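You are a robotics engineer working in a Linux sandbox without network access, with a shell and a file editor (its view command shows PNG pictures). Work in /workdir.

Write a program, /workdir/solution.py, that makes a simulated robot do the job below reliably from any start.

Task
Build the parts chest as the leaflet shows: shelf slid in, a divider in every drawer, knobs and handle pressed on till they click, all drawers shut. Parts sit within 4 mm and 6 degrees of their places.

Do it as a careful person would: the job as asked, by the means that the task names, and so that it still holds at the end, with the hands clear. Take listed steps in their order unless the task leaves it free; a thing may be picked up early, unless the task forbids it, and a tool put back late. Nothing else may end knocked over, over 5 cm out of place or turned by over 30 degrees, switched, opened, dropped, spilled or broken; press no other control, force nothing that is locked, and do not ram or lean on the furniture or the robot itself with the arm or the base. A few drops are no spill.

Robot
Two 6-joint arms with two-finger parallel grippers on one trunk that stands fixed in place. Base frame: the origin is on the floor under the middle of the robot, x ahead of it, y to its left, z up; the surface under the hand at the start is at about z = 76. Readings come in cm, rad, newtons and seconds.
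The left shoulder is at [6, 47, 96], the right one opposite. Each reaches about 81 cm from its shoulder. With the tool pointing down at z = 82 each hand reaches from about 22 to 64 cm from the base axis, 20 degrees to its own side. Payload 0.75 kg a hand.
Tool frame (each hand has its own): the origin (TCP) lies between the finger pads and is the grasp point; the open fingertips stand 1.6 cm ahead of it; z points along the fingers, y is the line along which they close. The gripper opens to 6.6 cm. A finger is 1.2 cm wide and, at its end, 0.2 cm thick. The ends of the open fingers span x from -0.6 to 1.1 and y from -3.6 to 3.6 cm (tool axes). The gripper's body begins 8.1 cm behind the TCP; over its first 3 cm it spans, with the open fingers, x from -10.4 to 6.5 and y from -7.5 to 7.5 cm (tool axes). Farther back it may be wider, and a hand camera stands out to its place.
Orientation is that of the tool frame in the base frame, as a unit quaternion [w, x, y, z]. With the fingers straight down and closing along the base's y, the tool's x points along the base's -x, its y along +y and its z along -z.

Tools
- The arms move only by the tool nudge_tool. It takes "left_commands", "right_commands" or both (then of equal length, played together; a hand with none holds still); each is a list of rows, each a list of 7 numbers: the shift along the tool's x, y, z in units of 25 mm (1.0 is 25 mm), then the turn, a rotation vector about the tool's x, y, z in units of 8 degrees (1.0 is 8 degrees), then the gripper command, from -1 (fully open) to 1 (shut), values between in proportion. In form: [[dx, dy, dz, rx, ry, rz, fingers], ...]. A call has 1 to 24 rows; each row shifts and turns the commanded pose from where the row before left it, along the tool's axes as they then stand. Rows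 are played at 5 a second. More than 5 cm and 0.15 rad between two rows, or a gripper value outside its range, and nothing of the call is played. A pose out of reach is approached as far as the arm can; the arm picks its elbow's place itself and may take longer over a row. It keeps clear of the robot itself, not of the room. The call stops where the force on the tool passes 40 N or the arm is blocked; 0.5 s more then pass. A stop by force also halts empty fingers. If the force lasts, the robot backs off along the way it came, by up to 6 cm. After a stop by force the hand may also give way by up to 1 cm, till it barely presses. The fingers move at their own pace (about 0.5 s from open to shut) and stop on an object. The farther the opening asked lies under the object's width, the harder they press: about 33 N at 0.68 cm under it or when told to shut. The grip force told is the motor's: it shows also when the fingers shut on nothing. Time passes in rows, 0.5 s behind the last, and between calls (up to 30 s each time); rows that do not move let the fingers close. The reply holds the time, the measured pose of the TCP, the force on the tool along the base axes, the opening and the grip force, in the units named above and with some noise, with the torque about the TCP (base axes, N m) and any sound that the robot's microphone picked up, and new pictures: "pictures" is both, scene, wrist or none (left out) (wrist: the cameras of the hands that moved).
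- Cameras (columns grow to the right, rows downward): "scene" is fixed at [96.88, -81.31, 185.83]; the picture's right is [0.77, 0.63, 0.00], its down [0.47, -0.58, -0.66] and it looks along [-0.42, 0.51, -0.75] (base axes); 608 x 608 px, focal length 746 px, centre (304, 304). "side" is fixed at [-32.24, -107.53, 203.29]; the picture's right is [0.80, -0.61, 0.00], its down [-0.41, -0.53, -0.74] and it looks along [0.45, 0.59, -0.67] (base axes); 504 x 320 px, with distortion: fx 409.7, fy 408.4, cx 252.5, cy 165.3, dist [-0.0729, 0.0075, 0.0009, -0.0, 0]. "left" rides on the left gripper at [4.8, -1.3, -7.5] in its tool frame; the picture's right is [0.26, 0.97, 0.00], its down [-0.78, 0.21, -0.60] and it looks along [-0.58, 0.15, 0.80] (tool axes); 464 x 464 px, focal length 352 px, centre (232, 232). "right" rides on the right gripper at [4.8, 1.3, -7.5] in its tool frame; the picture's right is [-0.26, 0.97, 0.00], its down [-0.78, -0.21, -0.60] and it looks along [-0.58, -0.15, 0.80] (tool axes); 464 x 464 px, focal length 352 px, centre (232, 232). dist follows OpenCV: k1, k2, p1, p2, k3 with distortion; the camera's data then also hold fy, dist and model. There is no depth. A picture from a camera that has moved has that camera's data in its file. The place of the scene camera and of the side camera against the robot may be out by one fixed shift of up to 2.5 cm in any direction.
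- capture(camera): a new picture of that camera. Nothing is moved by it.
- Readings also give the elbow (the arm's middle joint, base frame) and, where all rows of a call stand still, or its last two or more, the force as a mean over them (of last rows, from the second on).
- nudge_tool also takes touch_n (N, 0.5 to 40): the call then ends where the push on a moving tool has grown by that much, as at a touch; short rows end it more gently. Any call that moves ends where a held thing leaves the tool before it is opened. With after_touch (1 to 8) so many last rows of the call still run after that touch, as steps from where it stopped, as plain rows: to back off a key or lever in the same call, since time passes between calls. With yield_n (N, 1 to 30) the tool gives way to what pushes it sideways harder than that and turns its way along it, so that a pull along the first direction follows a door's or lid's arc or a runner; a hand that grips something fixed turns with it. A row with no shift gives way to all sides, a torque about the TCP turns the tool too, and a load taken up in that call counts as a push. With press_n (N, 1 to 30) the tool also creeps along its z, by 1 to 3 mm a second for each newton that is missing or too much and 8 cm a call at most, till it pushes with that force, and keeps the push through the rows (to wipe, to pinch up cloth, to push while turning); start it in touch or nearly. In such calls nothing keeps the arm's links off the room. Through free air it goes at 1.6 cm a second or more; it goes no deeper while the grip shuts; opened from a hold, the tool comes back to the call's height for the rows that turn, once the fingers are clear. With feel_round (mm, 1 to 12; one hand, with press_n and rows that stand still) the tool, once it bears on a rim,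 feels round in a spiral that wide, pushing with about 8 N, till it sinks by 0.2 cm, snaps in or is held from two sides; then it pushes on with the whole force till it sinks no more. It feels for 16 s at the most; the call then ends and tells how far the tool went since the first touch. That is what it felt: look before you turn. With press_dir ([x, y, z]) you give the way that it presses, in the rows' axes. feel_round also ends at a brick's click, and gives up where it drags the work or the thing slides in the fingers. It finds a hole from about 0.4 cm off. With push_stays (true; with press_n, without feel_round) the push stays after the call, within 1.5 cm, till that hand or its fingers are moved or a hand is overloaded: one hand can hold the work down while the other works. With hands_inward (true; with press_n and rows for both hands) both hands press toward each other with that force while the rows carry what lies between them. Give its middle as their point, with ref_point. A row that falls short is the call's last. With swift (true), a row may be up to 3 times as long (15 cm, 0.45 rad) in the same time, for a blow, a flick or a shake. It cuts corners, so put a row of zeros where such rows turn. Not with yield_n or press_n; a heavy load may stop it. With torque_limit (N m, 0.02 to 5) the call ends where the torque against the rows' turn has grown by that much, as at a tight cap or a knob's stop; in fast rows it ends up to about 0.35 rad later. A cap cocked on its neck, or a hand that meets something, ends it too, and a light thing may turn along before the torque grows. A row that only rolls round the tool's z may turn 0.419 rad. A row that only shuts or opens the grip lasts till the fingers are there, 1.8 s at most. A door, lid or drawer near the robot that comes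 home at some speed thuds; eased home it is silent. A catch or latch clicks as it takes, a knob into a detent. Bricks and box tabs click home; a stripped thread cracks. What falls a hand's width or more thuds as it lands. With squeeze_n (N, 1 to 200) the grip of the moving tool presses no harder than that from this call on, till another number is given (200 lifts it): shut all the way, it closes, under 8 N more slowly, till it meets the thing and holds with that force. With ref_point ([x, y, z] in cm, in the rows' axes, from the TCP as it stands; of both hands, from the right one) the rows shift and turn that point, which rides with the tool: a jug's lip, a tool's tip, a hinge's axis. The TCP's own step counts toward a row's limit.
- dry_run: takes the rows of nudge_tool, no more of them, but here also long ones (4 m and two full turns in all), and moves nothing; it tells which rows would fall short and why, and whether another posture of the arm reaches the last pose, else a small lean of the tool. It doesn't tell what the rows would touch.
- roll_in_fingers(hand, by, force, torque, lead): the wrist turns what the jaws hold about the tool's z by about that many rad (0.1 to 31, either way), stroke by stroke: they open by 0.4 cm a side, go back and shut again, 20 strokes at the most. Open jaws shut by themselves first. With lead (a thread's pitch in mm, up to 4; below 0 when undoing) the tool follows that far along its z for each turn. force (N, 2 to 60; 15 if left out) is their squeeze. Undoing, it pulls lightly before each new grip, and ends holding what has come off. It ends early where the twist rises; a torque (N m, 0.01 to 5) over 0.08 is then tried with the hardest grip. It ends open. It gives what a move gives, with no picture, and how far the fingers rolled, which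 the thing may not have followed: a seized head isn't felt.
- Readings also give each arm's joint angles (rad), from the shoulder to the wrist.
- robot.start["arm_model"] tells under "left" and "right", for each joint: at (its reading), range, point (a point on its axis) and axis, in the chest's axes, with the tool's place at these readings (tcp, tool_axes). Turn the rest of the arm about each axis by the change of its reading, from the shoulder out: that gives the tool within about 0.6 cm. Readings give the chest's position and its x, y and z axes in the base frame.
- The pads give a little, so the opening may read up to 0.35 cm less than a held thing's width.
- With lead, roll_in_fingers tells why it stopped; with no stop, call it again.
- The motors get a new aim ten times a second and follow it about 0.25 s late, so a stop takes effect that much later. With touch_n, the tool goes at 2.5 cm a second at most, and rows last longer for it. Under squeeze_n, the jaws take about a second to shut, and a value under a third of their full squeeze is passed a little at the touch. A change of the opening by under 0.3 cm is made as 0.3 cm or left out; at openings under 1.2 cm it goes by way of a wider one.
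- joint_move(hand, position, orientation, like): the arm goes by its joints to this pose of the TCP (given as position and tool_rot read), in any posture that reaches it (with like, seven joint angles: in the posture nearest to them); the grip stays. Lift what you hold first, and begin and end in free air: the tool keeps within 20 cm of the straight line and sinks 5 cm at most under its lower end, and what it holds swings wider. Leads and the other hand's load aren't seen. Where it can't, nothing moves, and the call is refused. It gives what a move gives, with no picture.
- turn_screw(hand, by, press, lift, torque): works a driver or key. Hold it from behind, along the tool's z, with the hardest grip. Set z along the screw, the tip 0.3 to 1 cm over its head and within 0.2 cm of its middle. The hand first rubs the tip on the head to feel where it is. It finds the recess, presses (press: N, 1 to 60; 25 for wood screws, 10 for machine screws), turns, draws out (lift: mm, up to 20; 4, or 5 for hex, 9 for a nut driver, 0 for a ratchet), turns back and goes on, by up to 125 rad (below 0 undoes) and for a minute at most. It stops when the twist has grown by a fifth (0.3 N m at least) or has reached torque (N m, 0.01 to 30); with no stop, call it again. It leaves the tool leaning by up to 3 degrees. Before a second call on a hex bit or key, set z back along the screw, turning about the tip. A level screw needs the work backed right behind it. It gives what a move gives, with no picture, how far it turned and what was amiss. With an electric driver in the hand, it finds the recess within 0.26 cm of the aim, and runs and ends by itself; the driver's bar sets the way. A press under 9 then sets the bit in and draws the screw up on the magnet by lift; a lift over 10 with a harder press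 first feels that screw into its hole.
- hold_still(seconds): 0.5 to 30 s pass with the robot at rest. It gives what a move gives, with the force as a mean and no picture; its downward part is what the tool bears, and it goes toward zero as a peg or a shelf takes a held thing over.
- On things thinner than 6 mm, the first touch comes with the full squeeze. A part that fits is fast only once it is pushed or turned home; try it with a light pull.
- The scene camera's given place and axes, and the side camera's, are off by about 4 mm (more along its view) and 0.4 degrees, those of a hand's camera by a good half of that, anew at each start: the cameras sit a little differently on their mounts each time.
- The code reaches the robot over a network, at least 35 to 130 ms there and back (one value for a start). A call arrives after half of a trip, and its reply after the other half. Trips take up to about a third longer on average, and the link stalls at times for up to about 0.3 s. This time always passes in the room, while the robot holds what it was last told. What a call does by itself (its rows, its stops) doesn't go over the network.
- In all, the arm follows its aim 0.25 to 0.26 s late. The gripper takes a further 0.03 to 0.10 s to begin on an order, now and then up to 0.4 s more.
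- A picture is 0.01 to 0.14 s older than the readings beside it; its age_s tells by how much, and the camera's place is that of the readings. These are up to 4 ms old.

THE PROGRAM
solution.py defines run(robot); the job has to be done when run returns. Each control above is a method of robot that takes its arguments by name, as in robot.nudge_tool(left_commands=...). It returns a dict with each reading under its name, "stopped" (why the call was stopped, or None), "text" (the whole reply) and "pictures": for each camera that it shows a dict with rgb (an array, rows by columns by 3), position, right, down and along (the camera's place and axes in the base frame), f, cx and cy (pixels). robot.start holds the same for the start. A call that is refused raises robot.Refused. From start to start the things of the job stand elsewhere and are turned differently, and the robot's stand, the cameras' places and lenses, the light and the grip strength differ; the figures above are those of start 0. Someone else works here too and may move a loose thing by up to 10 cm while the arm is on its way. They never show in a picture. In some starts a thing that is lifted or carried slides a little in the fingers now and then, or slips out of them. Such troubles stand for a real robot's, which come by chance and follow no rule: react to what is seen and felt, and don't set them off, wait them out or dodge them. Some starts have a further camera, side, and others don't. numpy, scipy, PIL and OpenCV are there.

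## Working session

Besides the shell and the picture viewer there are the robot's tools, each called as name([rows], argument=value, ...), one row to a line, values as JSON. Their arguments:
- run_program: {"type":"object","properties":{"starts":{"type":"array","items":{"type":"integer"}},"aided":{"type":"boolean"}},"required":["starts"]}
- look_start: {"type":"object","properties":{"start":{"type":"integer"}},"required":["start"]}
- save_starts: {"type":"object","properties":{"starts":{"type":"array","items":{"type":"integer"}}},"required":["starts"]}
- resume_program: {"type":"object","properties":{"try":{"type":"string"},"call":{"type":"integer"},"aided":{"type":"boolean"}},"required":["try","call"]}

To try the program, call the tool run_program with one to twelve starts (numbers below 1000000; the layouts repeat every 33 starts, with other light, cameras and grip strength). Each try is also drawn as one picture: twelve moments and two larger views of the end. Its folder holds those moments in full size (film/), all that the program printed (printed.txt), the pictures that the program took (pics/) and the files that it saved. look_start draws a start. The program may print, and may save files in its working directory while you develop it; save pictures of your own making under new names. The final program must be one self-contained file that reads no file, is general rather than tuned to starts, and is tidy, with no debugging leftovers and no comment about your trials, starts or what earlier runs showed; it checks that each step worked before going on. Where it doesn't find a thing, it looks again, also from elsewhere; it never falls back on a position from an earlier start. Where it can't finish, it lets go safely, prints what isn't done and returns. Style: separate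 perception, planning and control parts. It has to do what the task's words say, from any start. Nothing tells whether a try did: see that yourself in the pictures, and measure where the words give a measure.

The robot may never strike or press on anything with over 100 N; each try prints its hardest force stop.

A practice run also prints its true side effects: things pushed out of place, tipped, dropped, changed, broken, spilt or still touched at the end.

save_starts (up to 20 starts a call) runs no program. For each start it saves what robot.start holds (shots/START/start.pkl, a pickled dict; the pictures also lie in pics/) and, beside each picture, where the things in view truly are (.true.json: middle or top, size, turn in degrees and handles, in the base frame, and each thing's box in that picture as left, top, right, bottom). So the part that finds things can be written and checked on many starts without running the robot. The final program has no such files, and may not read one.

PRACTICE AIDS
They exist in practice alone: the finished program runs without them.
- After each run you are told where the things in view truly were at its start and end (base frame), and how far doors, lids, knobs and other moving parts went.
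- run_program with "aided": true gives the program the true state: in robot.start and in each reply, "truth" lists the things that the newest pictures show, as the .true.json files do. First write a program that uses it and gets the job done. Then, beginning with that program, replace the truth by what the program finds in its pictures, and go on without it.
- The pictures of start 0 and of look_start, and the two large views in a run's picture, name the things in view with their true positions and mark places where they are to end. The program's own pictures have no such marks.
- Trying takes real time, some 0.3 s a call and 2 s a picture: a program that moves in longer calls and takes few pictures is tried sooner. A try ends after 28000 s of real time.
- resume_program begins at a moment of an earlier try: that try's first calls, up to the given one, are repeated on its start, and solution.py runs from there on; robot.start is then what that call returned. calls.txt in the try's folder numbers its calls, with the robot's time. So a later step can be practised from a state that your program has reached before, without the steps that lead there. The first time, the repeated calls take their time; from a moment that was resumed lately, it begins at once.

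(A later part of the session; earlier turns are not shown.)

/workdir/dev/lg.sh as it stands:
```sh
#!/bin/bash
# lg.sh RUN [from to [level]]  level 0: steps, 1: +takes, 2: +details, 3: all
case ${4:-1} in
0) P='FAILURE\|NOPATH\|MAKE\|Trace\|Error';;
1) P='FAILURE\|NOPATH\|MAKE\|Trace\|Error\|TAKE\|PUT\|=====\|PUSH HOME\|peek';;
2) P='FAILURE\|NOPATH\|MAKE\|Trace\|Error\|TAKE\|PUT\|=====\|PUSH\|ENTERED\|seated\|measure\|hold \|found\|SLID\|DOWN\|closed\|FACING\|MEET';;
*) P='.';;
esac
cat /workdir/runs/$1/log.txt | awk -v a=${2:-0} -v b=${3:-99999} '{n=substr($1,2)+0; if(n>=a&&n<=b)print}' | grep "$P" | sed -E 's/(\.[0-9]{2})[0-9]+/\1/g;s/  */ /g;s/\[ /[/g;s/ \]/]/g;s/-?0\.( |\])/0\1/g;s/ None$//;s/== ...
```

run_program(starts=[273,274,275,276,277,278,279,281,283,284,286,287], aided=true)

```text
start 273: the program ran to its end; ended at 2329 s after 1513 calls; force stops 0; side effects: none; picture: runs/032_start273/film.png
truly, at the start (base frame, cm): chest case middle [54.9, -20.6, 81.3], turned -85.0 degrees; ribbed shelf middle [61.4, -43.7, 78.3], turned -88.0 degrees; small steel drawer middle [46.1, 20.9, 77.8], turned -86.0 degrees; drawer divider middle [51.8, -35.4, 78.4], turned -88.0 degrees; small steel drawer middle [42.6, 13.3, 77.8], turned -88.0 degrees; drawer divider middle [51.9, -38.6, 78.4], turned -88.0 degrees; small steel drawer middle [43.1, 3.2, 77.8], turned -99.0 degrees; drawer divider middle [52.0, -41.8, 78.4], turned -88.0 degrees; small steel drawer middle [59.1, 20.8, 77.8], turned -76.0 degrees; drawer divider middle [52.1, -45.0, 78.4], turned -88.0 degrees; small steel drawer middle [57.0, 12.4, 77.8], turned -92.0 degrees; drawer divider middle [52.2, -48.2, 78.4], turned -88.0 degrees; small steel drawer middle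 [60.5, -5.7, 77.8], turned -82.0 degrees; drawer divider middle [52.3, -51.4, 78.4], turned -88.0 degrees; red knob middle [46.0, -62.4, 76.8], turned -132.0 degrees; red knob middle [38.1, -53.4, 76.9], turned -40.0 degrees
truly, at the end (base frame, cm): chest case middle [47.4, 1.5, 81.3], turned -105.0 degrees; ribbed shelf middle [47.4, 1.4, 82.2], turned -104.0 degrees; small steel drawer middle [46.1, -4.0, 83.5], turned -104.0 degrees; drawer divider middle [49.2, 6.7, 83.5], turned 165.0 degrees; small steel drawer middle [48.9, 6.9, 79.2], turned -104.0 degrees; drawer divider middle [47.8, 1.4, 79.2], turned -13.0 degrees; small steel drawer middle [47.5, 1.5, 83.5], turned -104.0 degrees; drawer divider middle [46.4, -3.9, 79.2], turned -15.0 degrees; small steel drawer middle [47.5, 1.6, 79.2], turned -104.0 degrees; drawer divider middle [46.3, -4.1, 83.5], turned -14.0 degrees; small steel drawer middle [46.1, -3.9, 79.2], turned -105.0 degrees; drawer divider middle [49.1, 6.9, 79.2], turned -14.0 degrees; small steel drawer middle [48.9, 6.8, 83.5], turned -105.0 degrees; drawer divider middle [47.8, 1.4, 83.5], turned -15.0 degrees; red knob middle [41.6, -2.8, 83.5], turned 76.0 degrees; red knob middle [43.0, 2.6, 83.5], turned 76.0 degrees
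1513 calls 1 failures; left 0

start 274: the program ran to its end; ended at 2401 s after 1531 calls; force stops 0; side effects: none; picture: runs/032_start274/film.png
truly, at the start (base frame, cm): chest case middle [54.4, -2.6, 81.3], turned 105.0 degrees; ribbed shelf middle [64.4, -34.2, 78.1], turned 110.0 degrees; small steel drawer middle [44.5, 42.4, 77.8], turned -101.0 degrees; drawer divider middle [52.0, -17.0, 78.4], turned -90.0 degrees; small steel drawer middle [45.8, 30.8, 77.8], turned -81.0 degrees; drawer divider middle [52.0, -20.2, 78.4], turned -90.0 degrees; small steel drawer middle [46.8, 23.1, 77.8], turned -94.0 degrees; drawer divider middle [52.0, -23.4, 78.4], turned -90.0 degrees; small steel drawer middle [63.5, 43.2, 77.8], turned -111.0 degrees; drawer divider middle [52.0, -26.6, 78.4], turned -90.0 degrees; small steel drawer middle [58.0, 34.0, 77.8], turned -79.0 degrees; drawer divider middle [52.0, -29.8, 78.4], turned -90.0 degrees; small steel drawer middle [59.7, 21.9, 77.8], turned -109.0 degrees; drawer divider middle [52.0, -33.0, 78.4], turned -90.0 degrees; red knob middle [37.3, -31.5, 76.8], turned -146.0 degrees; red knob middle [44.6, 13.5, 76.9], turned -20.0 degrees
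truly, at the end (base frame, cm): chest case middle [52.2, -2.8, 81.3], turned -113.0 degrees; ribbed shelf middle [52.1, -2.8, 82.2], turned 68.0 degrees; small steel drawer middle [50.0, -7.9, 83.5], turned -112.0 degrees; drawer divider middle [50.3, -8.1, 83.5], turned 158.0 degrees; small steel drawer middle [54.4, 2.5, 79.2], turned -112.0 degrees; drawer divider middle [52.4, -2.9, 79.2], turned -23.0 degrees; small steel drawer middle [52.2, -2.8, 83.5], turned -113.0 degrees; drawer divider middle [50.3, -8.0, 79.2], turned 157.0 degrees; small steel drawer middle [52.2, -2.8, 79.2], turned -113.0 degrees; drawer divider middle [52.4, -3.0, 83.5], turned -23.0 degrees; small steel drawer middle [54.3, 2.3, 83.5], turned -113.0 degrees; drawer divider middle [54.7, 2.4, 79.2], turned 158.0 degrees; small steel drawer middle [50.0, -7.9, 79.2], turned -113.0 degrees; drawer divider middle [54.6, 2.1, 83.5], turned 157.0 degrees; red knob middle [47.9, -1.1, 83.5], turned 67.0 degrees; red knob middle [45.8, -6.2, 83.5], turned 68.0 degrees
1531 calls 2 failures; left 0

start 275: the program ran to its end; ended at 2467 s after 1596 calls; force stops 0; side effects: none; picture: runs/032_start275/film.png
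truly, at the start (base frame, cm): chest case middle [59.9, -9.0, 81.3], turned -87.0 degrees; ribbed shelf middle [66.8, -37.7, 78.3], turned -71.0 degrees; small steel drawer middle [47.4, 35.4, 77.8], turned -87.0 degrees; drawer divider middle [52.6, -29.1, 78.4], turned -87.0 degrees; small steel drawer middle [43.8, 23.4, 77.8], turned -73.0 degrees; drawer divider middle [52.8, -32.3, 78.4], turned -87.0 degrees; small steel drawer middle [45.9, 11.5, 77.8], turned -62.0 degrees; drawer divider middle [53.0, -35.5, 78.4], turned -87.0 degrees; small steel drawer middle [69.3, 30.3, 77.8], turned -118.0 degrees; drawer divider middle [53.2, -38.7, 78.4], turned -87.0 degrees; small steel drawer middle [57.7, 26.5, 77.8], turned -91.0 degrees; drawer divider middle [53.3, -41.9, 78.4], turned -87.0 degrees; small steel drawer middle [58.2, 11.9, 77.8], turned -60.0 degrees; drawer divider middle [53.5, -45.1, 78.4], turned -87.0 degrees; red knob middle [47.6, -2.7, 76.8], turned 94.0 degrees; red knob middle [40.9, 3.9, 76.8], turned -134.0 degrees
truly, at the end (base frame, cm): chest case middle [54.5, -1.3, 81.3], turned -108.0 degrees; ribbed shelf middle [54.5, -1.4, 82.2], turned -108.0 degrees; small steel drawer middle [52.8, -6.8, 79.2], turned -107.0 degrees; drawer divider middle [54.8, -1.5, 79.2], turned -18.0 degrees; small steel drawer middle [56.2, 4.0, 83.5], turned -108.0 degrees; drawer divider middle [53.0, -6.9, 79.2], turned -18.0 degrees; small steel drawer middle [52.8, -6.7, 83.5], turned -108.0 degrees; drawer divider middle [56.5, 3.8, 83.5], turned 162.0 degrees; small steel drawer middle [56.2, 4.1, 79.2], turned -108.0 degrees; drawer divider middle [54.8, -1.5, 83.5], turned -17.0 degrees; small steel drawer middle [54.5, -1.4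, 79.2], turned -108.0 degrees; drawer divider middle [56.5, 4.1, 79.2], turned -17.0 degrees; small steel drawer middle [54.5, -1.4, 83.5], turned -108.0 degrees; drawer divider middle [53.1, -6.9, 83.5], turned -18.0 degrees; red knob middle [48.4, -5.4, 79.2], turned -108.0 degrees; red knob middle [50.1, 0.0, 79.2], turned 72.0 degrees
1596 calls 1 failures; left 0

start 276: the program ran to its end; ended at 2532 s after 1705 calls; force stops 0; side effects: none; picture: runs/032_start276/film.png
truly, at the start (base frame, cm): chest case middle [53.9, -5.8, 81.3], turned -123.0 degrees; ribbed shelf middle [64.4, -42.1, 78.3], turned 89.0 degrees; small steel drawer middle [47.1, 28.8, 77.8], turned -92.0 degrees; drawer divider middle [53.0, -26.8, 78.4], turned -88.0 degrees; small steel drawer middle [47.2, 21.4, 77.8], turned -91.0 degrees; drawer divider middle [53.1, -30.0, 78.4], turned -88.0 degrees; small steel drawer middle [46.5, 9.7, 77.8], turned -72.0 degrees; drawer divider middle [53.2, -33.2, 78.4], turned -88.0 degrees; small steel drawer middle [66.7, 33.1, 77.8], turned -77.0 degrees; drawer divider middle [53.3, -36.4, 78.4], turned -88.0 degrees; small steel drawer middle [58.9, 20.6, 77.8], turned -92.0 degrees; drawer divider middle [53.4, -39.6, 78.4], turned -88.0 degrees; small steel drawer middle [58.8, 13.1, 77.8], turned -88.0 degrees; drawer divider middle [53.5, -42.8, 78.4], turned -88.0 degrees; red knob middle [36.4, -45.5, 76.8], turned 109.0 degrees; red knob middle [46.6, -50.8, 76.8], turned 89.0 degrees
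truly, at the end (base frame, cm): chest case middle [53.0, 0.0, 81.3], turned -105.0 degrees; ribbed shelf middle [53.0, 0.1, 82.2], turned 75.0 degrees; small steel drawer middle [54.5, 5.4, 79.2], turned -105.0 degrees; drawer divider middle [53.4, 0.0, 83.5], turned -15.0 degrees; small steel drawer middle [53.1, 0.1, 83.5], turned -105.0 degrees; drawer divider middle [53.4, -0.1, 79.2], turned -15.0 degrees; small steel drawer middle [51.5, -5.4, 79.2], turned -106.0 degrees; drawer divider middle [54.8, 5.3, 83.5], turned -15.0 degrees; small steel drawer middle [53.0, 0.0, 79.2], turned -105.0 degrees; drawer divider middle [51.8, -5.5, 79.2], turned -16.0 degrees; small steel drawer middle [51.5, -5.4, 83.5], turned -106.0 degrees; drawer divider middle [51.8, -5.6, 83.5], turned -15.0 degrees; small steel drawer middle [54.5, 5.5, 83.5], turned -105.0 degrees; drawer divider middle [54.8, 5.4, 79.2], turned 165.0 degrees; red knob middle [47.1, -4.2, 79.2], turned -106.0 degrees; red knob middle [48.6, 1.3, 83.5], turned -105.0 degrees
1705 calls 1 failures; left 0

start 277: the program ran to its end; ended at 2562 s after 1511 calls; force stops 0; side effects: none; picture: runs/032_start277/film.png
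truly, at the start (base frame, cm): chest case middle [56.5, -22.8, 81.3], turned 94.0 degrees; ribbed shelf middle [71.5, -47.5, 77.7], turned -161.0 degrees; small steel drawer middle [44.0, 21.4, 77.8], turned -95.0 degrees; drawer divider middle [51.8, -37.9, 78.4], turned -90.0 degrees; small steel drawer middle [42.0, 12.6, 77.8], turned -82.0 degrees; drawer divider middle [51.8, -41.1, 78.4], turned -90.0 degrees; small steel drawer middle [43.2, 4.5, 77.8], turned -87.0 degrees; drawer divider middle [51.8, -44.3, 78.4], turned -90.0 degrees; small steel drawer middle [59.0, 21.8, 77.8], turned -69.0 degrees; drawer divider middle [51.9, -47.5, 78.4], turned -90.0 degrees; small steel drawer middle [57.0, 12.9, 77.8], turned -85.0 degrees; drawer divider middle [51.9, -50.7, 78.4], turned -90.0 degrees; small steel drawer middle [58.2, -1.9, 77.8], turned -91.0 degrees; drawer divider middle [51.9, -53.9, 78.4], turned -90.0 degrees; red knob middle [47.7, -21.8, 76.8], turned 144.0 degrees; red knob middle [39.6, -42.3, 76.8], turned -57.0 degrees
truly, at the end (base frame, cm): chest case middle [53.9, -10.0, 81.3], turned -118.0 degrees; ribbed shelf middle [54.0, -9.9, 82.2], turned -118.0 degrees; small steel drawer middle [59.6, 10.7, 77.8], turned 31.0 degrees; drawer divider middle [43.2, 18.1, 77.8], turned -150.0 degrees; small steel drawer middle [39.5, 30.4, 77.8], turned 0.0 degrees; drawer divider middle [59.5, 10.9, 77.8], turned 122.0 degrees; small steel drawer middle [45.6, 56.2, 77.8], turned 30.0 degrees; drawer divider middle [45.3, 42.4, 77.8], turned 119.0 degrees; small steel drawer middle [43.4, 18.3, 77.8], turned 119.0 degrees; drawer divider middle [45.4, 56.4, 77.8], turned 119.0 degrees; small steel drawer middle [45.5, 42.2,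 77.8], turned 29.0 degrees; drawer divider middle [39.4, 30.7, 77.8], turned -90.0 degrees; small steel drawer middle [49.5, 30.3, 77.8], turned 150.0 degrees; drawer divider middle [49.4, 30.1, 77.8], turned -120.0 degrees; red knob middle [51.8, 34.3, 77.8], turned 150.0 degrees; red knob middle [39.6, -42.3, 76.8], turned -57.0 degrees
1511 calls 8 failures; left 9

start 278: the program ran to its end; ended at 833 s after 278 calls; force stops 0; side effects: none; picture: runs/032_start278/film.png
truly, at the start (base frame, cm): chest case middle [58.1, -7.1, 81.3], turned -95.0 degrees; ribbed shelf middle [68.1, -34.8, 78.1], turned 51.0 degrees; small steel drawer middle [44.8, 33.5, 77.8], turned -86.0 degrees; drawer divider middle [51.2, -22.6, 78.4], turned -91.0 degrees; small steel drawer middle [44.1, 22.7, 77.8], turned -108.0 degrees; drawer divider middle [51.2, -25.8, 78.4], turned -91.0 degrees; small steel drawer middle [48.0, 14.0, 77.8], turned -101.0 degrees; drawer divider middle [51.1, -29.0, 78.4], turned -91.0 degrees; small steel drawer middle [67.9, 33.1, 77.8], turned -122.0 degrees; drawer divider middle [51.1, -32.2, 78.4], turned -91.0 degrees; small steel drawer middle [60.5, 22.6, 77.8], turned -70.0 degrees; drawer divider middle [51.0, -35.3, 78.4], turned -91.0 degrees; small steel drawer middle [59.5, 10.5, 77.8], turned -109.0 degrees; drawer divider middle [51.0, -38.5, 78.4], turned -91.0 degrees; red knob middle [36.8, -3.2, 76.8], turned -161.0 degrees; red knob middle [39.0, 8.2, 76.9], turned 88.0 degrees
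truly, at the end (base frame, cm): chest case middle [64.7, -6.5, 80.4], turned -84.0 degrees; ribbed shelf middle [59.9, -50.2, 76.7], turned 119.0 degrees; small steel drawer middle [44.8, 33.5, 77.8], turned -86.0 degrees; drawer divider middle [51.2, -22.6, 78.4], turned -91.0 degrees; small steel drawer middle [44.1, 22.7, 77.8], turned -108.0 degrees; drawer divider middle [51.2, -25.8, 78.4], turned -91.0 degrees; small steel drawer middle [48.0, 14.0, 77.8], turned -101.0 degrees; drawer divider middle [51.1, -29.0, 78.4], turned -91.0 degrees; small steel drawer middle [67.9, 33.1, 77.8], turned -122.0 degrees; drawer divider middle [51.1, -32.2, 78.4], turned -91.0 degrees; small steel drawer middle [60.5, 22.6, 77.8], turned -70.0 degrees; drawer divider middle [51.0, -35.3, 78.4], turned -91.0 degrees; small steel drawer middle [59.5, 10.5, 77.8], turned -109.0 degrees; drawer divider middle [51.0, -38.5, 78.4], turned -91.0 degrees; red knob middle [36.8, -3.2, 76.8], turned -161.0 degrees; red knob middle [39.0, 8.2, 76.9], turned 88.0 degrees
278 calls 7 failures; left 21

start 279: the program ran to its end; ended at 2150 s after 1441 calls; force stops 0; side effects: none; picture: runs/032_start279/film.png
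truly, at the start (base frame, cm): chest case middle [57.7, -2.6, 81.3], turned -80.0 degrees; ribbed shelf middle [71.7, -29.3, 77.9], turned 31.0 degrees; small steel drawer middle [45.4, 33.5, 77.8], turned -70.0 degrees; drawer divider middle [53.0, -28.4, 78.4], turned -97.0 degrees; small steel drawer middle [42.6, 23.9, 77.8], turned -82.0 degrees; drawer divider middle [52.6, -31.6, 78.4], turned -97.0 degrees; small steel drawer middle [42.1, 15.5, 77.8], turned -76.0 degrees; drawer divider middle [52.2, -34.8, 78.4], turned -97.0 degrees; small steel drawer middle [56.4, 34.2, 77.8], turned -80.0 degrees; drawer divider middle [51.8, -38.0, 78.4], turned -97.0 degrees; small steel drawer middle [58.3, 24.4, 77.8], turned -103.0 degrees; drawer divider middle [51.4, -41.1, 78.4], turned -97.0 degrees; small steel drawer middle [59.9, 11.9, 77.8], turned -74.0 degrees; drawer divider middle [51.0, -44.3, 78.4], turned -97.0 degrees; red knob middle [57.7, -17.7, 76.8], turned -132.0 degrees; red knob middle [45.0, -16.4, 76.8], turned -115.0 degrees
truly, at the end (base frame, cm): chest case middle [53.3, 5.0, 81.3], turned -85.0 degrees; ribbed shelf middle [53.3, 4.9, 82.2], turned 95.0 degrees; small steel drawer middle [53.3, 5.1, 79.2], turned -85.0 degrees; drawer divider middle [54.0, -0.7, 79.2], turned 4.0 degrees; small steel drawer middle [53.3, 5.0, 83.5], turned -85.0 degrees; drawer divider middle [53.2, 10.5, 83.5], turned 5.0 degrees; small steel drawer middle [53.7, -0.6, 83.5], turned -85.0 degrees; drawer divider middle [53.6, 5.0, 79.2], turned 4.0 degrees; small steel drawer middle [52.9, 10.5, 83.5], turned -85.0 degrees; drawer divider middle [53.1, 10.6, 79.2], turned 5.0 degrees; small steel drawer middle [52.8, 10.6, 79.2], turned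 -85.0 degrees; drawer divider middle [53.6, 5.0, 83.5], turned 4.0 degrees; small steel drawer middle [53.7, -0.7, 79.2], turned -86.0 degrees; drawer divider middle [54.0, -0.6, 83.5], turned 5.0 degrees; red knob middle [49.1, -1.0, 79.2], turned -86.0 degrees; red knob middle [48.7, 4.7, 79.2], turned -85.0 degrees
1441 calls 0 failures; left 0

start 281: the program ran to its end; ended at 2249 s after 1534 calls; force stops 0; side effects: none; picture: runs/032_start281/film.png
truly, at the start (base frame, cm): chest case middle [53.1, -6.0, 81.3], turned 100.0 degrees; ribbed shelf middle [67.4, -30.9, 77.8], turned -106.0 degrees; small steel drawer middle [44.4, 29.8, 77.8], turned -79.0 degrees; drawer divider middle [52.2, -25.5, 78.4], turned -90.0 degrees; small steel drawer middle [44.2, 21.2, 77.8], turned -89.0 degrees; drawer divider middle [52.2, -28.7, 78.4], turned -90.0 degrees; small steel drawer middle [44.1, 11.3, 77.8], turned -118.0 degrees; drawer divider middle [52.2, -31.9, 78.4], turned -90.0 degrees; small steel drawer middle [57.8, 31.9, 77.8], turned -68.0 degrees; drawer divider middle [52.2, -35.1, 78.4], turned -90.0 degrees; small steel drawer middle [59.8, 22.9, 77.8], turned -84.0 degrees; drawer divider middle [52.2, -38.3, 78.4], turned -90.0 degrees; small steel drawer middle [59.5, 14.6, 77.8], turned -81.0 degrees; drawer divider middle [52.2, -41.5, 78.4], turned -90.0 degrees; red knob middle [58.0, -20.8, 76.8], turned 176.0 degrees; red knob middle [47.0, -27.6, 76.8], turned -122.0 degrees
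truly, at the end (base frame, cm): chest case middle [57.1, 0.4, 81.3], turned -152.0 degrees; ribbed shelf middle [57.1, 0.4, 82.2], turned -151.0 degrees; small steel drawer middle [62.0, 3.0, 83.5], turned -152.0 degrees; drawer divider middle [57.3, 0.1, 83.5], turned -61.0 degrees; small steel drawer middle [62.1, 3.1, 79.2], turned -151.0 degrees; drawer divider middle [52.4, -2.5, 79.2], turned -62.0 degrees; small steel drawer middle [57.2, 0.4, 79.2], turned -152.0 degrees; drawer divider middle [52.4, -2.5, 83.5], turned -62.0 degrees; small steel drawer middle [52.2, -2.3, 83.5], turned -152.0 degrees; drawer divider middle [62.1, 2.7, 83.5], turned -61.0 degrees; small steel drawer middle [52.3, -2.3, 79.2], turned -152.0 degrees; drawer divider middle [62.2, 2.9, 79.2], turned 119.0 degrees; small steel drawer middle [57.2, 0.4, 83.5], turned -151.0 degrees; drawer divider middle [57.3, 0.1, 79.2], turned -62.0 degrees; red knob middle [59.8, 7.0, 83.5], turned -152.0 degrees; red knob middle [55.0, 4.4, 79.2], turned -152.0 degrees
1534 calls 0 failures; left 0

start 283: the program ran to its end; ended at 2352 s after 1437 calls; force stops 0; side effects: none; picture: runs/032_start283/film.png
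truly, at the start (base frame, cm): chest case middle [56.3, 4.3, 81.3], turned -114.0 degrees; ribbed shelf middle [70.8, -24.8, 77.8], turned 138.0 degrees; small steel drawer middle [42.2, 43.3, 77.8], turned -88.0 degrees; drawer divider middle [54.7, -12.7, 78.4], turned -98.0 degrees; small steel drawer middle [47.1, 31.4, 77.8], turned -98.0 degrees; drawer divider middle [54.2, -15.9, 78.4], turned -98.0 degrees; small steel drawer middle [41.8, 16.1, 77.8], turned -76.0 degrees; drawer divider middle [53.8, -19.1, 78.4], turned -98.0 degrees; small steel drawer middle [53.3, 40.2, 77.8], turned -85.0 degrees; drawer divider middle [53.3, -22.2, 78.4], turned -98.0 degrees; small steel drawer middle [58.9, 30.8, 77.8], turned -80.0 degrees; drawer divider middle [52.9, -25.4, 78.4], turned -98.0 degrees; small steel drawer middle [55.1, 20.0, 77.8], turned -87.0 degrees; drawer divider middle [52.4, -28.6, 78.4], turned -98.0 degrees; red knob middle [46.1, -45.3, 76.8], turned -89.0 degrees; red knob middle [37.8, -24.5, 76.8], turned -127.0 degrees
truly, at the end (base frame, cm): chest case middle [52.0, 6.2, 81.3], turned -88.0 degrees; ribbed shelf middle [52.1, 6.2, 82.2], turned 92.0 degrees; small steel drawer middle [52.2, 0.7, 83.5], turned -88.0 degrees; drawer divider middle [52.3, 6.3, 79.2], turned 2.0 degrees; small steel drawer middle [51.9, 11.9, 79.2], turned -88.0 degrees; drawer divider middle [52.5, 0.6, 83.5], turned -178.0 degrees; small steel drawer middle [52.1, 6.3, 83.5], turned -88.0 degrees; drawer divider middle [52.2, 11.7, 83.5], turned 2.0 degrees; small steel drawer middle [51.9, 11.7, 83.5], turned -88.0 degrees; drawer divider middle [52.5, 0.7, 79.2], turned -179.0 degrees; small steel drawer middle [52.2, 0.6, 79.2], turned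 -89.0 degrees; drawer divider middle [52.1, 11.9, 79.2], turned 2.0 degrees; small steel drawer middle [52.0, 6.3, 79.2], turned -88.0 degrees; drawer divider middle [52.4, 6.2, 83.5], turned -178.0 degrees; red knob middle [47.3, 11.6, 83.5], turned 92.0 degrees; red knob middle [47.2, 11.8, 79.2], turned 92.0 degrees
1437 calls 2 failures; left 0

start 284: the program ran to its end; ended at 2213 s after 1447 calls; force stops 0; side effects: none; picture: runs/032_start284/film.png
truly, at the start (base frame, cm): chest case middle [52.3, -23.3, 81.3], turned 89.0 degrees; ribbed shelf middle [63.1, -46.1, 78.3], turned -97.0 degrees; small steel drawer middle [46.6, 24.2, 77.8], turned -85.0 degrees; drawer divider middle [53.1, -36.1, 78.4], turned -99.0 degrees; small steel drawer middle [41.6, 11.0, 77.8], turned -91.0 degrees; drawer divider middle [52.6, -39.3, 78.4], turned -99.0 degrees; small steel drawer middle [46.2, 3.6, 77.8], turned -93.0 degrees; drawer divider middle [52.1, -42.5, 78.4], turned -99.0 degrees; small steel drawer middle [70.7, 21.7, 77.8], turned -114.0 degrees; drawer divider middle [51.6, -45.6, 78.4], turned -99.0 degrees; small steel drawer middle [56.8, 15.9, 77.8], turned -73.0 degrees; drawer divider middle [51.1, -48.8, 78.4], turned -99.0 degrees; small steel drawer middle [57.4, 4.2, 77.8], turned -108.0 degrees; drawer divider middle [50.6, -51.9, 78.4], turned -99.0 degrees; red knob middle [50.2, -63.8, 76.8], turned -106.0 degrees; red knob middle [43.2, -27.4, 76.8], turned 157.0 degrees
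truly, at the end (base frame, cm): chest case middle [43.9, 4.2, 81.3], turned -89.0 degrees; ribbed shelf middle [43.8, 4.2, 82.2], turned -88.0 degrees; small steel drawer middle [43.9, 4.2, 83.5], turned -89.0 degrees; drawer divider middle [44.1, 9.8, 83.5], turned 1.0 degrees; small steel drawer middle [43.8, 9.9, 79.2], turned -89.0 degrees; drawer divider middle [44.4, -1.5, 83.5], turned 1.0 degrees; small steel drawer middle [43.9, 4.3, 79.2], turned -89.0 degrees; drawer divider middle [44.4, -1.5, 79.2], turned 1.0 degrees; small steel drawer middle [44.1, -1.4, 83.5], turned -89.0 degrees; drawer divider middle [44.3, 4.3, 79.2], turned 1.0 degrees; small steel drawer middle [44.1, -1.5, 79.2], turned -89.0 degrees; drawer divider middle [44.3, 4.1, 83.5], turned 1.0 degrees; small steel drawer middle [43.8, 9.8, 83.5], turned -89.0 degrees; drawer divider middle [44.1, 10.0, 79.2], turned 2.0 degrees; red knob middle [39.2, 9.8, 79.2], turned -89.0 degrees; red knob middle [39.3, 4.1, 83.5], turned -89.0 degrees
1447 calls 1 failures; left 0

start 286: the program ran to its end; ended at 2481 s after 1618 calls; force stops 0; side effects: none; picture: runs/032_start286/film.png
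truly, at the start (base frame, cm): chest case middle [55.6, -6.9, 81.3], turned 5.0 degrees; ribbed shelf middle [67.4, -56.3, 78.0], turned 84.0 degrees; small steel drawer middle [42.1, 23.0, 77.8], turned -67.0 degrees; drawer divider middle [51.5, -30.8, 78.4], turned -91.0 degrees; small steel drawer middle [42.6, 9.9, 77.8], turned -89.0 degrees; drawer divider middle [51.4, -34.0, 78.4], turned -91.0 degrees; small steel drawer middle [45.1, 2.8, 77.8], turned -93.0 degrees; drawer divider middle [51.4, -37.2, 78.4], turned -91.0 degrees; small steel drawer middle [65.7, 23.0, 77.8], turned -67.0 degrees; drawer divider middle [51.3, -40.4, 78.4], turned -91.0 degrees; small steel drawer middle [63.9, 10.7, 77.8], turned -87.0 degrees; drawer divider middle [51.3, -43.6, 78.4], turned -91.0 degrees; small steel drawer middle [60.8, 3.1, 77.8], turned -94.0 degrees; drawer divider middle [51.2, -46.8, 78.4], turned -91.0 degrees; red knob middle [58.9, -59.5, 76.8], turned 80.0 degrees; red knob middle [42.3, -60.0, 76.9], turned -48.0 degrees
truly, at the end (base frame, cm): chest case middle [49.1, 0.6, 81.3], turned -106.0 degrees; ribbed shelf middle [49.1, 0.5, 82.2], turned 74.0 degrees; small steel drawer middle [49.0, 0.4, 83.5], turned -105.0 degrees; drawer divider middle [50.9, 5.8, 79.2], turned -15.0 degrees; small steel drawer middle [47.6, -4.9, 79.2], turned -106.0 degrees; drawer divider middle [47.9, -4.9, 83.5], turned -16.0 degrees; small steel drawer middle [50.6, 5.8, 83.5], turned -106.0 degrees; drawer divider middle [50.9, 5.7, 83.5], turned -16.0 degrees; small steel drawer middle [49.1, 0.6, 79.2], turned -105.0 degrees; drawer divider middle [49.3, 0.4, 79.2], turned -15.0 degrees; small steel drawer middle [50.6, 5.9, 79.2], turned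 -106.0 degrees; drawer divider middle [47.8, -5.0, 79.2], turned 164.0 degrees; small steel drawer middle [47.6, -4.8, 83.5], turned -106.0 degrees; drawer divider middle [49.3, 0.3, 83.5], turned 165.0 degrees; red knob middle [46.2, 7.2, 79.2], turned 74.0 degrees; red knob middle [44.7, 1.8, 79.2], turned -105.0 degrees
1618 calls 1 failures; left 0

start 287: the program ran to its end; ended at 2396 s after 1630 calls; force stops 0; side effects: none; picture: runs/032_start287/film.png
truly, at the start (base frame, cm): chest case middle [57.2, -4.6, 81.3], turned 77.0 degrees; ribbed shelf middle [66.5, -35.0, 78.3], turned -100.0 degrees; small steel drawer middle [47.9, 29.1, 77.8], turned -99.0 degrees; drawer divider middle [53.5, -27.2, 78.4], turned -89.0 degrees; small steel drawer middle [45.6, 21.2, 77.8], turned -93.0 degrees; drawer divider middle [53.5, -30.4, 78.4], turned -89.0 degrees; small steel drawer middle [41.3, 7.9, 77.8], turned -94.0 degrees; drawer divider middle [53.6, -33.6, 78.4], turned -89.0 degrees; small steel drawer middle [60.0, 32.3, 77.8], turned -86.0 degrees; drawer divider middle [53.6, -36.8, 78.4], turned -89.0 degrees; small steel drawer middle [61.2, 23.9, 77.8], turned -89.0 degrees; drawer divider middle [53.7, -40.0, 78.4], turned -89.0 degrees; small steel drawer middle [60.0, 12.0, 77.8], turned -124.0 degrees; drawer divider middle [53.8, -43.2, 78.4], turned -89.0 degrees; red knob middle [37.4, -30.3, 76.8], turned 171.0 degrees; red knob middle [64.0, -21.6, 76.8], turned 147.0 degrees
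truly, at the end (base frame, cm): chest case middle [52.4, 4.2, 81.3], turned -91.0 degrees; ribbed shelf middle [52.4, 4.2, 82.2], turned -91.0 degrees; small steel drawer middle [52.4, -1.5, 83.5], turned -91.0 degrees; drawer divider middle [52.7, -1.6, 79.2], turned -1.0 degrees; small steel drawer middle [52.4, 4.1, 79.2], turned -91.0 degrees; drawer divider middle [52.8, 4.2, 83.5], turned -1.0 degrees; small steel drawer middle [52.5, 9.9, 83.5], turned -91.0 degrees; drawer divider middle [52.7, 4.1, 79.2], turned -1.0 degrees; small steel drawer middle [52.4, 4.3, 83.5], turned -91.0 degrees; drawer divider middle [52.8, 9.8, 83.5], turned -1.0 degrees; small steel drawer middle [52.4, -1.5, 79.2], turned -91.0 degrees; drawer divider middle [52.7, -1.5, 83.5], turned -1.0 degrees; small steel drawer middle [52.5, 9.9, 79.2], turned -91.0 degrees; drawer divider middle [52.8, 9.9, 79.2], turned -1.0 degrees; red knob middle [47.9, 9.9, 79.2], turned 89.0 degrees; red knob middle [47.9, 9.9, 83.5], turned 89.0 degrees
1630 calls 1 failures; left 0
```

```bash
cd /workdir/dev; for s in 273 274 275 276 283 284 286 287; do grep -H FAILURE ../runs/032_start$s/log.txt | cut -c18-190; done; echo; W=170 ./lg.sh 032_start277 0 9999 0; echo;  W=170 ./lg.sh 032_start278 0 9999 1
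```

```text
273/log.txt:[511] FAILURE stopped in row 3 (right hand): the held thing left the tool; the commanded pose is now the measured one fit_divider>shift>make_room>shift>carry>tak
274/log.txt:[300] FAILURE the drawer is not where it was fit_divider>shift>carry>take>close_on>measure  cpu36 w433
274/log.txt:[469] FAILURE stopped in row 7 (left hand): the held thing left the tool; the commanded pose is now the measured one fit_divider>store_drawers>shift>carry>put>tr
275/log.txt:[1073] FAILURE the knob does not go in fit_knob>attempts  cpu79 w1301
276/log.txt:[965] FAILURE the knob does not go in fit_knob>attempts  cpu94 w1301
283/log.txt:[23] FAILURE the case is not where it was fit_shelf>shift>carry>take>close_on>measure  cpu13 w94
283/log.txt:[480] FAILURE the left hand cannot reach [38.2 -5.9 79.6] fit_divider>shift>carry>put>move>follow>follow>rows_along>joints_for  cpu76 w728
284/log.txt:[356] FAILURE the drawer is not where it was fit_divider>shift>carry>take>close_on>measure  cpu40 w490
286/log.txt:[244] FAILURE the drawer is not where it was fit_divider>shift>carry>take>close_on>measure  cpu35 w395
287/log.txt:[69] FAILURE the shelf is not where it was fit_shelf>fetch>take>close_on>measure  cpu18 w148

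22 MAKE ROOM for case drawer
46 MAKE WAY knob
71 MAKE WAY knob
183 MAKE ROOM for drawer handle
823 FAILURE the knob does not go in fit_knob>attempts cpu88 w1100
1318 FAILURE no way to bring the knob where it is needed fit_knob>shift>make_room>plan_room cpu126 w1683
1343 FAILURE no way to bring the knob where it is needed fit_knob>shift>make_room>plan_room cpu131 w1727
1367 FAILURE no way to bring the knob where it is needed fit_knob>shift>make_room>plan_room cpu137 w1775
1409 FAILURE no way to bring the knob where it is needed fit_knob>shift>make_room>plan_room cpu143 w1836
1434 FAILURE no way to bring the knob where it is needed fit_knob>shift>make_room>plan_room cpu149 w1887
1460 FAILURE no way to bring the knob where it is needed fit_knob>shift>make_room>plan_room cpu156 w1942
1508 FAILURE no way to bring the knob where it is needed fit_knob>shift>make_room>plan_room cpu162 w2011

22 = fitting a shelf cpu10 w78
22 TAKE shelf right [-2.7 -2.79 0.59] 0 40 0 [68.11 -34.3 77.33 -38.9 12.56]
58 FAILURE stopped in row 10 (right hand): the held thing left the tool; the commanded pose is now the measured one fit_shelf>slide_in>move>bear>run cpu14 w127
92 = fitting a shelf cpu23 w212
92 MAKE ROOM for case shelf
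92 TAKE shelf right [-2.7 -2.79 0.48] 0 25 0 [51.17 -4.26 78.1 25.33 11.49]
104 PUT shelf [59.9 -50 76. 30 0]
112 TAKE case right [0 4. 10.19] 180.0 35 0.0 [58.33 -6.56 76.34 174.44 0.41]
113 FAILURE the case is not where it was fit_shelf>shift>carry>take>close_on>measure cpu32 w249
139 = fitting a shelf cpu35 w303
139 TAKE case right [0 4. 10.19] 225.0 35 0.0 [64.29 -6.02 76. -172.65 0]
145 FAILURE the case is not where it was fit_shelf>shift>carry>take>close_on>measure cpu38 w312
171 = fitting a shelf cpu40 w365
171 TAKE case right [0 4. 10.19] 180.0 35 0.0 [64.4 -6.03 76. -171.79 0]
172 FAILURE the case is not where it was fit_shelf>shift>carry>take>close_on>measure cpu43 w371
198 = fitting a shelf cpu45 w423
198 TAKE case right [0 4. 10.19] 225.0 35 0.0 [64.29 -6.03 76. -172.38 0]
199 FAILURE the case is not where it was fit_shelf>shift>carry>take>close_on>measure cpu48 w429
225 = fitting a shelf cpu50 w483
225 TAKE case right [0 4. 10.19] 180.0 35 0.0 [64.32 -6.03 76. -172.51 0]
227 TAKE case right [0 4. 10.19] 180.0 35 0.0 [63.12 -5.44 76. -173.38 0]
237 FAILURE the fingers missed the case fit_shelf>shift>carry>take>close_on cpu54 w497
263 = fitting a shelf cpu55 w549
263 TAKE case right [0 4. 10.19] 225.0 35 0.0 [64.02 -5.62 76. -173.25 0]
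274 FAILURE the fingers missed the case fit_shelf>shift>carry>take>close_on cpu58 w560
```

View /workdir/runs/032_start278/film.png

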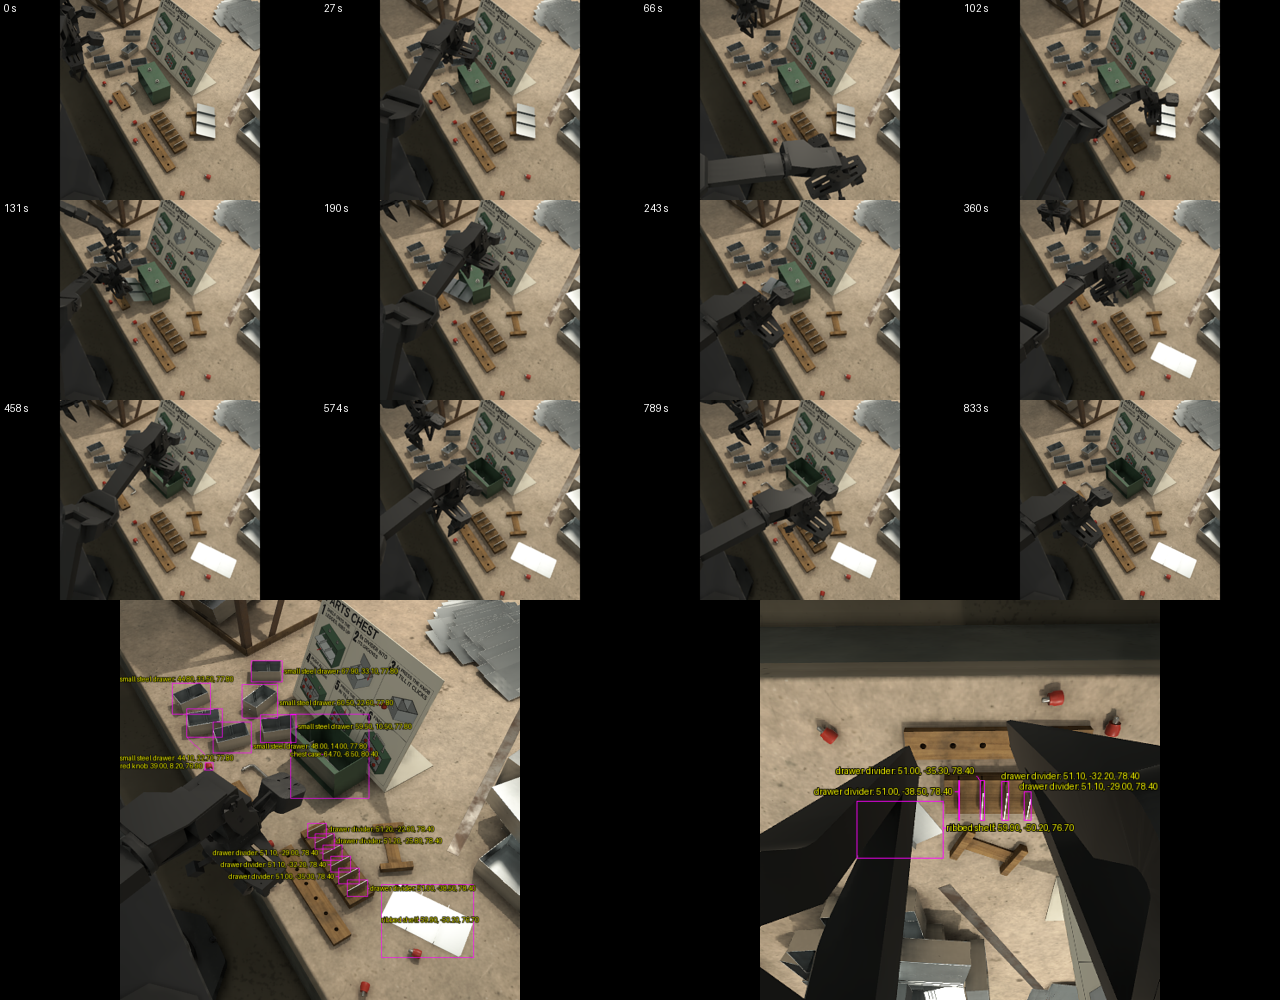

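```bash
cd /workdir/dev; W=170 ./lg.sh 032_start278 22 112 3 | grep -v "confirm\|trust" | head -70; python3 t_calls.py 032_start278 54:60 | cut -c1-330; cat src/57_fittings.py | sed -n 1,75p
```

```text
22 = fitting a shelf cpu10 w78
22 sag [5 6 -2 -13 -7 10] [-10 -8 5 20 0 -11]
22 TAKE shelf right [-2.7 -2.79 0.59] 0 40 0 [68.11 -34.3 77.33 -38.9 12.56]
23 measure shelf [68.09 -34.26 77.45 -38.92 13.7] [-0.07 0.01 0.1 -0.38 1.09 0.04] 0.95 50
26 measure shelf [68.06 -34.26 77.41 -38.94 13.86] [-0.02 -0.01 -0.04 0.01 0.16 -0.01] 0.88 52
30 at grip [0.07 0.08 0.05 -0.34 -0.06 -0.16]
31 closed 0.09
34 hold shelf [0.31 -0.03 -1.34 -2.04 1.36 0.72] 0.84 42 1
40 WATCH [-16.2 18.79 15.09]
42 sighting shelf left [-1.45 -0.42 -0.49 0.17 5.06 1.34] 0.64 35
42 sighting case left [0.19 -0.22 0.26 -0.28 0.18 1.61] 0.98 99
42 sighting shelf right [0 0.01 -0.1 -2.62 1.18 1.9] 0.59 42
42 sighting case right [0 0 0 0 0 0] 0.0 0
42 SIGHT shelf lead [-11.99 -0.05 -0.81] rot [-0.05 4.76 -0.22] ERR [-1.01 -0.08 0.62]
47 steer [-0.05 -0.04 -0.04]
48 sighting shelf left [1.09 0.21 0.68 -0.87 -3.38 0.84] 0.63 60
48 sighting case left [-0.17 0.04 0.13 -0.44 -0.03 -1.09] 0.93 100
48 sighting shelf right [-0.39 0.14 0.38 -0.37 -2.44 0.7] 0.69 38
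48 sighting case right [0.2 0 0.26 -0.19 -0.17 0.62] 1.0 12
48 SIGHT shelf lead [-8.42 -0.25 0.77] rot [1.04 -5.76 -0.29] ERR [0.03 -0.4 0.62]
55 steer [0.03 0.08 0.23]
57 sighting shelf left [0.2 0.05 0.42 0.11 -1.65 1.68] 0.64 59
57 sighting case left [-0.19 -0.02 0.06 -0.41 0.01 -0.85] 0.93 99
57 sighting shelf right [0.12 -0.05 -0.28 -1.99 -5.01 -0.3] 0.65 38
57 sighting case right [-0.21 -0.01 -0.04 0.01 -0.05 1.51] 0.94 13
57 SIGHT shelf lead [-7.62 -0.08 0.54] rot [-1.01 -4.14 0.27] ERR [0.46 -0.49 0.31]
57 ENTERED 1.08 of 0.9 [-0.08 0.14]
58 FAILURE stopped in row 10 (right hand): the held thing left the tool; the commanded pose is now the measured one fit_shelf>slide_in>move>bear>run cpu14 w127
83 found shelf [51.24 -4.3 78.1 25.06 11.49] [-5.98 1.6 -4.65 -0.66 -10.73 28.2]
83 handles [(array([65.75, -1.93, 76.7 , 23.97, 0]), 0.6, 15), (array([65.18, -7.27, 86.71, -70.59, 87.96]), 0.61, 277)]
91 handles []
92 = fitting a shelf cpu23 w212
92 plan case inf 40.3 inf False 169
92 plan case inf 33.3 33.3 False 400
92 MAKE ROOM for case shelf
92 plan shelf inf 13.2 13.2 True 150
92 sag [19 -6 5 -19 -5 18] [-8 -10 9 14 -11 -10]
92 TAKE shelf right [-2.7 -2.79 0.48] 0 25 0 [51.17 -4.26 78.1 25.33 11.49]
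94 measure shelf [51.14 -4.33 78.06 25.39 11.71] [-0.07 -0.04 -0.04 0 -0.26 0.03] 0.94 39
96 measure shelf [51.18 -4.33 78.06 25.41 11.93] [0.03 -0.02 -0.01 -0.07 -0.21 0] 0.93 41
100 at grip [0.13 -0.04 0.02 0.02 -0.01 -0.43]
101 closed 0.09
104 hold shelf [0.01 0.01 -0.01 -0.29 -1.34 0.23] 0.84 25 1
104 PUT shelf [59.9 -50 76. 30 0]
108 hold shelf [-0.01 0 -0.05 0.09 0.56 0.09] 0.84 25 1
112 measure shelf [60.04 -49.86 76.07 29.59 0.17] [-0.02 0.04 0.07 -0.11 -0.13 -0.41] 0.85 51
112 plan case inf 33.3 33.3 False 170
112 sag [19 -6 5 -19 -5 18] [-1 17 -5 34 7 -22]
112 TAKE case right [0 4. 10.19] 180.0 35 0.0 [58.33 -6.56 76.34 174.44 0.41]
54 r 1 134.6 [45.88, -8.12, 86.52] 0.09 33.2 [-2.6, -3.5, 0.1]  
55 r 1 135.3 [45.78, -7.96, 86.56] 0.09 32.9 [-0.7, -2.0, 1.7]  
56 r 5 136.9 [46.88, -8.14, 86.44] 0.09 33.8 [-5.3, -7.9, -0.7]  
57 l 1 137.7 [49.14, 7.01, 87.23] 6.6 0.1 [-2.9, 2.6, 1.8]  
57 r 1 137.7 [46.9, -8.13, 86.45] 0.09 33.2 [-5.4, -7.8, 1.6]  
58 r 10 141.3 [52.7, -8.6, 86.83] 0.0 23.4 [-3.1, -3.5, -1.0] stopped in row 10 (right hand): the held thing left the tool; the commanded pose is now the measured one 
59 r 1 142.3 [52.71, -8.58, 86.83] 2.01 0.0 [-0.9, -0.4, 0.2]  
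# ---------------------------------------------------------------------------
# Planning: where the parts belong and how the hands get them there
# ---------------------------------------------------------------------------

SHELF_SEAT = pose((0.05, 0, CASE_LEDGE))
DIVIDER_SEAT = pose(GROOVE)
KNOB_SEAT = pose(HOLE)
BAYS = [pose((0, y, z + 0.06)) for z in (CASE_FLOOR, CASE_LEDGE + SHELF_PLATE) for y in (-BAY_PITCH, 0, BAY_PITCH)]
HANDLE_SEAT = pose((0, 0, SOCKET_TOP))
MOUTH_GAP = 1.3

SHELF_ENTRY = [(-0.35, 0, 0.4), (0.9, 0, 0.4)]


def bay_entry(bay):
    """The way of a drawer's back from the case's mouth into a bay, and the slant at which it goes in.

    One corner goes first, well clear of its wall, and then leans on that. Below the shelf it is the corner away from
    the ledge, under which the drawer has to duck.
    """
    upper = bay[2, 3] > CASE_LEDGE
    side = 1 if bay[1, 3] * (1 if upper else -1) > 0 else -1
    slant, depth, height = (8, 0.33, 0.3) if upper else (10, 0.15, -0.08)
    way = [(-0.7, -0.22, 0.27), (depth, -0.22, 0.27), (depth, 0.28, height), (depth + 0.55, 0.12, height),
           (1.25, 0, height)]
    return np.multiply(way, (1, side, 1)), -side * slant * DEG


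def slanted(shape, seat, slant):
    """A seat that is turned about the middle of the part's back."""
    back = X * shape.high[0]
    return seat @ pose(back, rot_z(slant)) @ pose(-back)


def twins(seat):
    """The seats of a part that is the same either way round."""
    return [seat, turned(seat)]


def shortfall(tool, opening):
    """How far a tool pose, given in the case's frame, has to be drawn back to stay before the case's front."""
    fingers, balls = apply(tool, finger_points(round(opening, 1))), apply(tool, BALLS) + BALL_RADIUS * (X - Z)
    points = np.vstack([fingers[fingers[:, 2] < CASE_TOP + 1], balls[balls[:, 2] < SOCKET_TOP]])
    return max(0.0, np.max(points[:, 0], initial=-np.inf) - CASE_FRONT + 0.4)


def mouth_depth(shape, seat):
    """How far a part slides from where its back meets the case's front to its seat."""
    return seat[0, 3] + shape.high[0] - CASE_FRONT


def slide_stations(shape, seat, grip):
    """Tool poses in the case's frame at which a part starts to slide in and at which it is let go."""
    tool = seat @ grip.pose
    short = shortfall(tool, grip.opening)
    if seat[0, 3] - short < CASE_FRONT + 1.0:
        return []
    entering = slanted(shape, seat, bay_entry(seat)[1] * (shape is DRAWER)) @ grip.pose
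    return [shifted(entering, -X * (mouth_depth(shape, seat) + MOUTH_GAP)), shifted(tool, -X * short)]


def station_costs(arm, relief, targets, stations, opening):
    """For each frame of the target, the cost of working at the most awkward of some tool poses on it."""
    if not stations:
        return np.full(len(targets), np.inf)
    costs = np.max([arm.strain(targets @ station) for station in stations], axis=0)
    reached = np.flatnonzero(costs < np.inf)
    costs[reached] += np.max([relief.crowding(targets[reached] @ station, opening) for station in stations], axis=0)
    return costs


def slide_costs(arm, relief, cases, shape, seats, grips):
    """The cost of sliding a part into the case: a row for each frame of the case and a column for each grip."""
    costs = np.stack([np.min([station_costs(arm, relief, cases, slide_stations(shape, seat, grip), grip.opening)
                              for seat in seats], axis=0) for grip in grips], 1)
```

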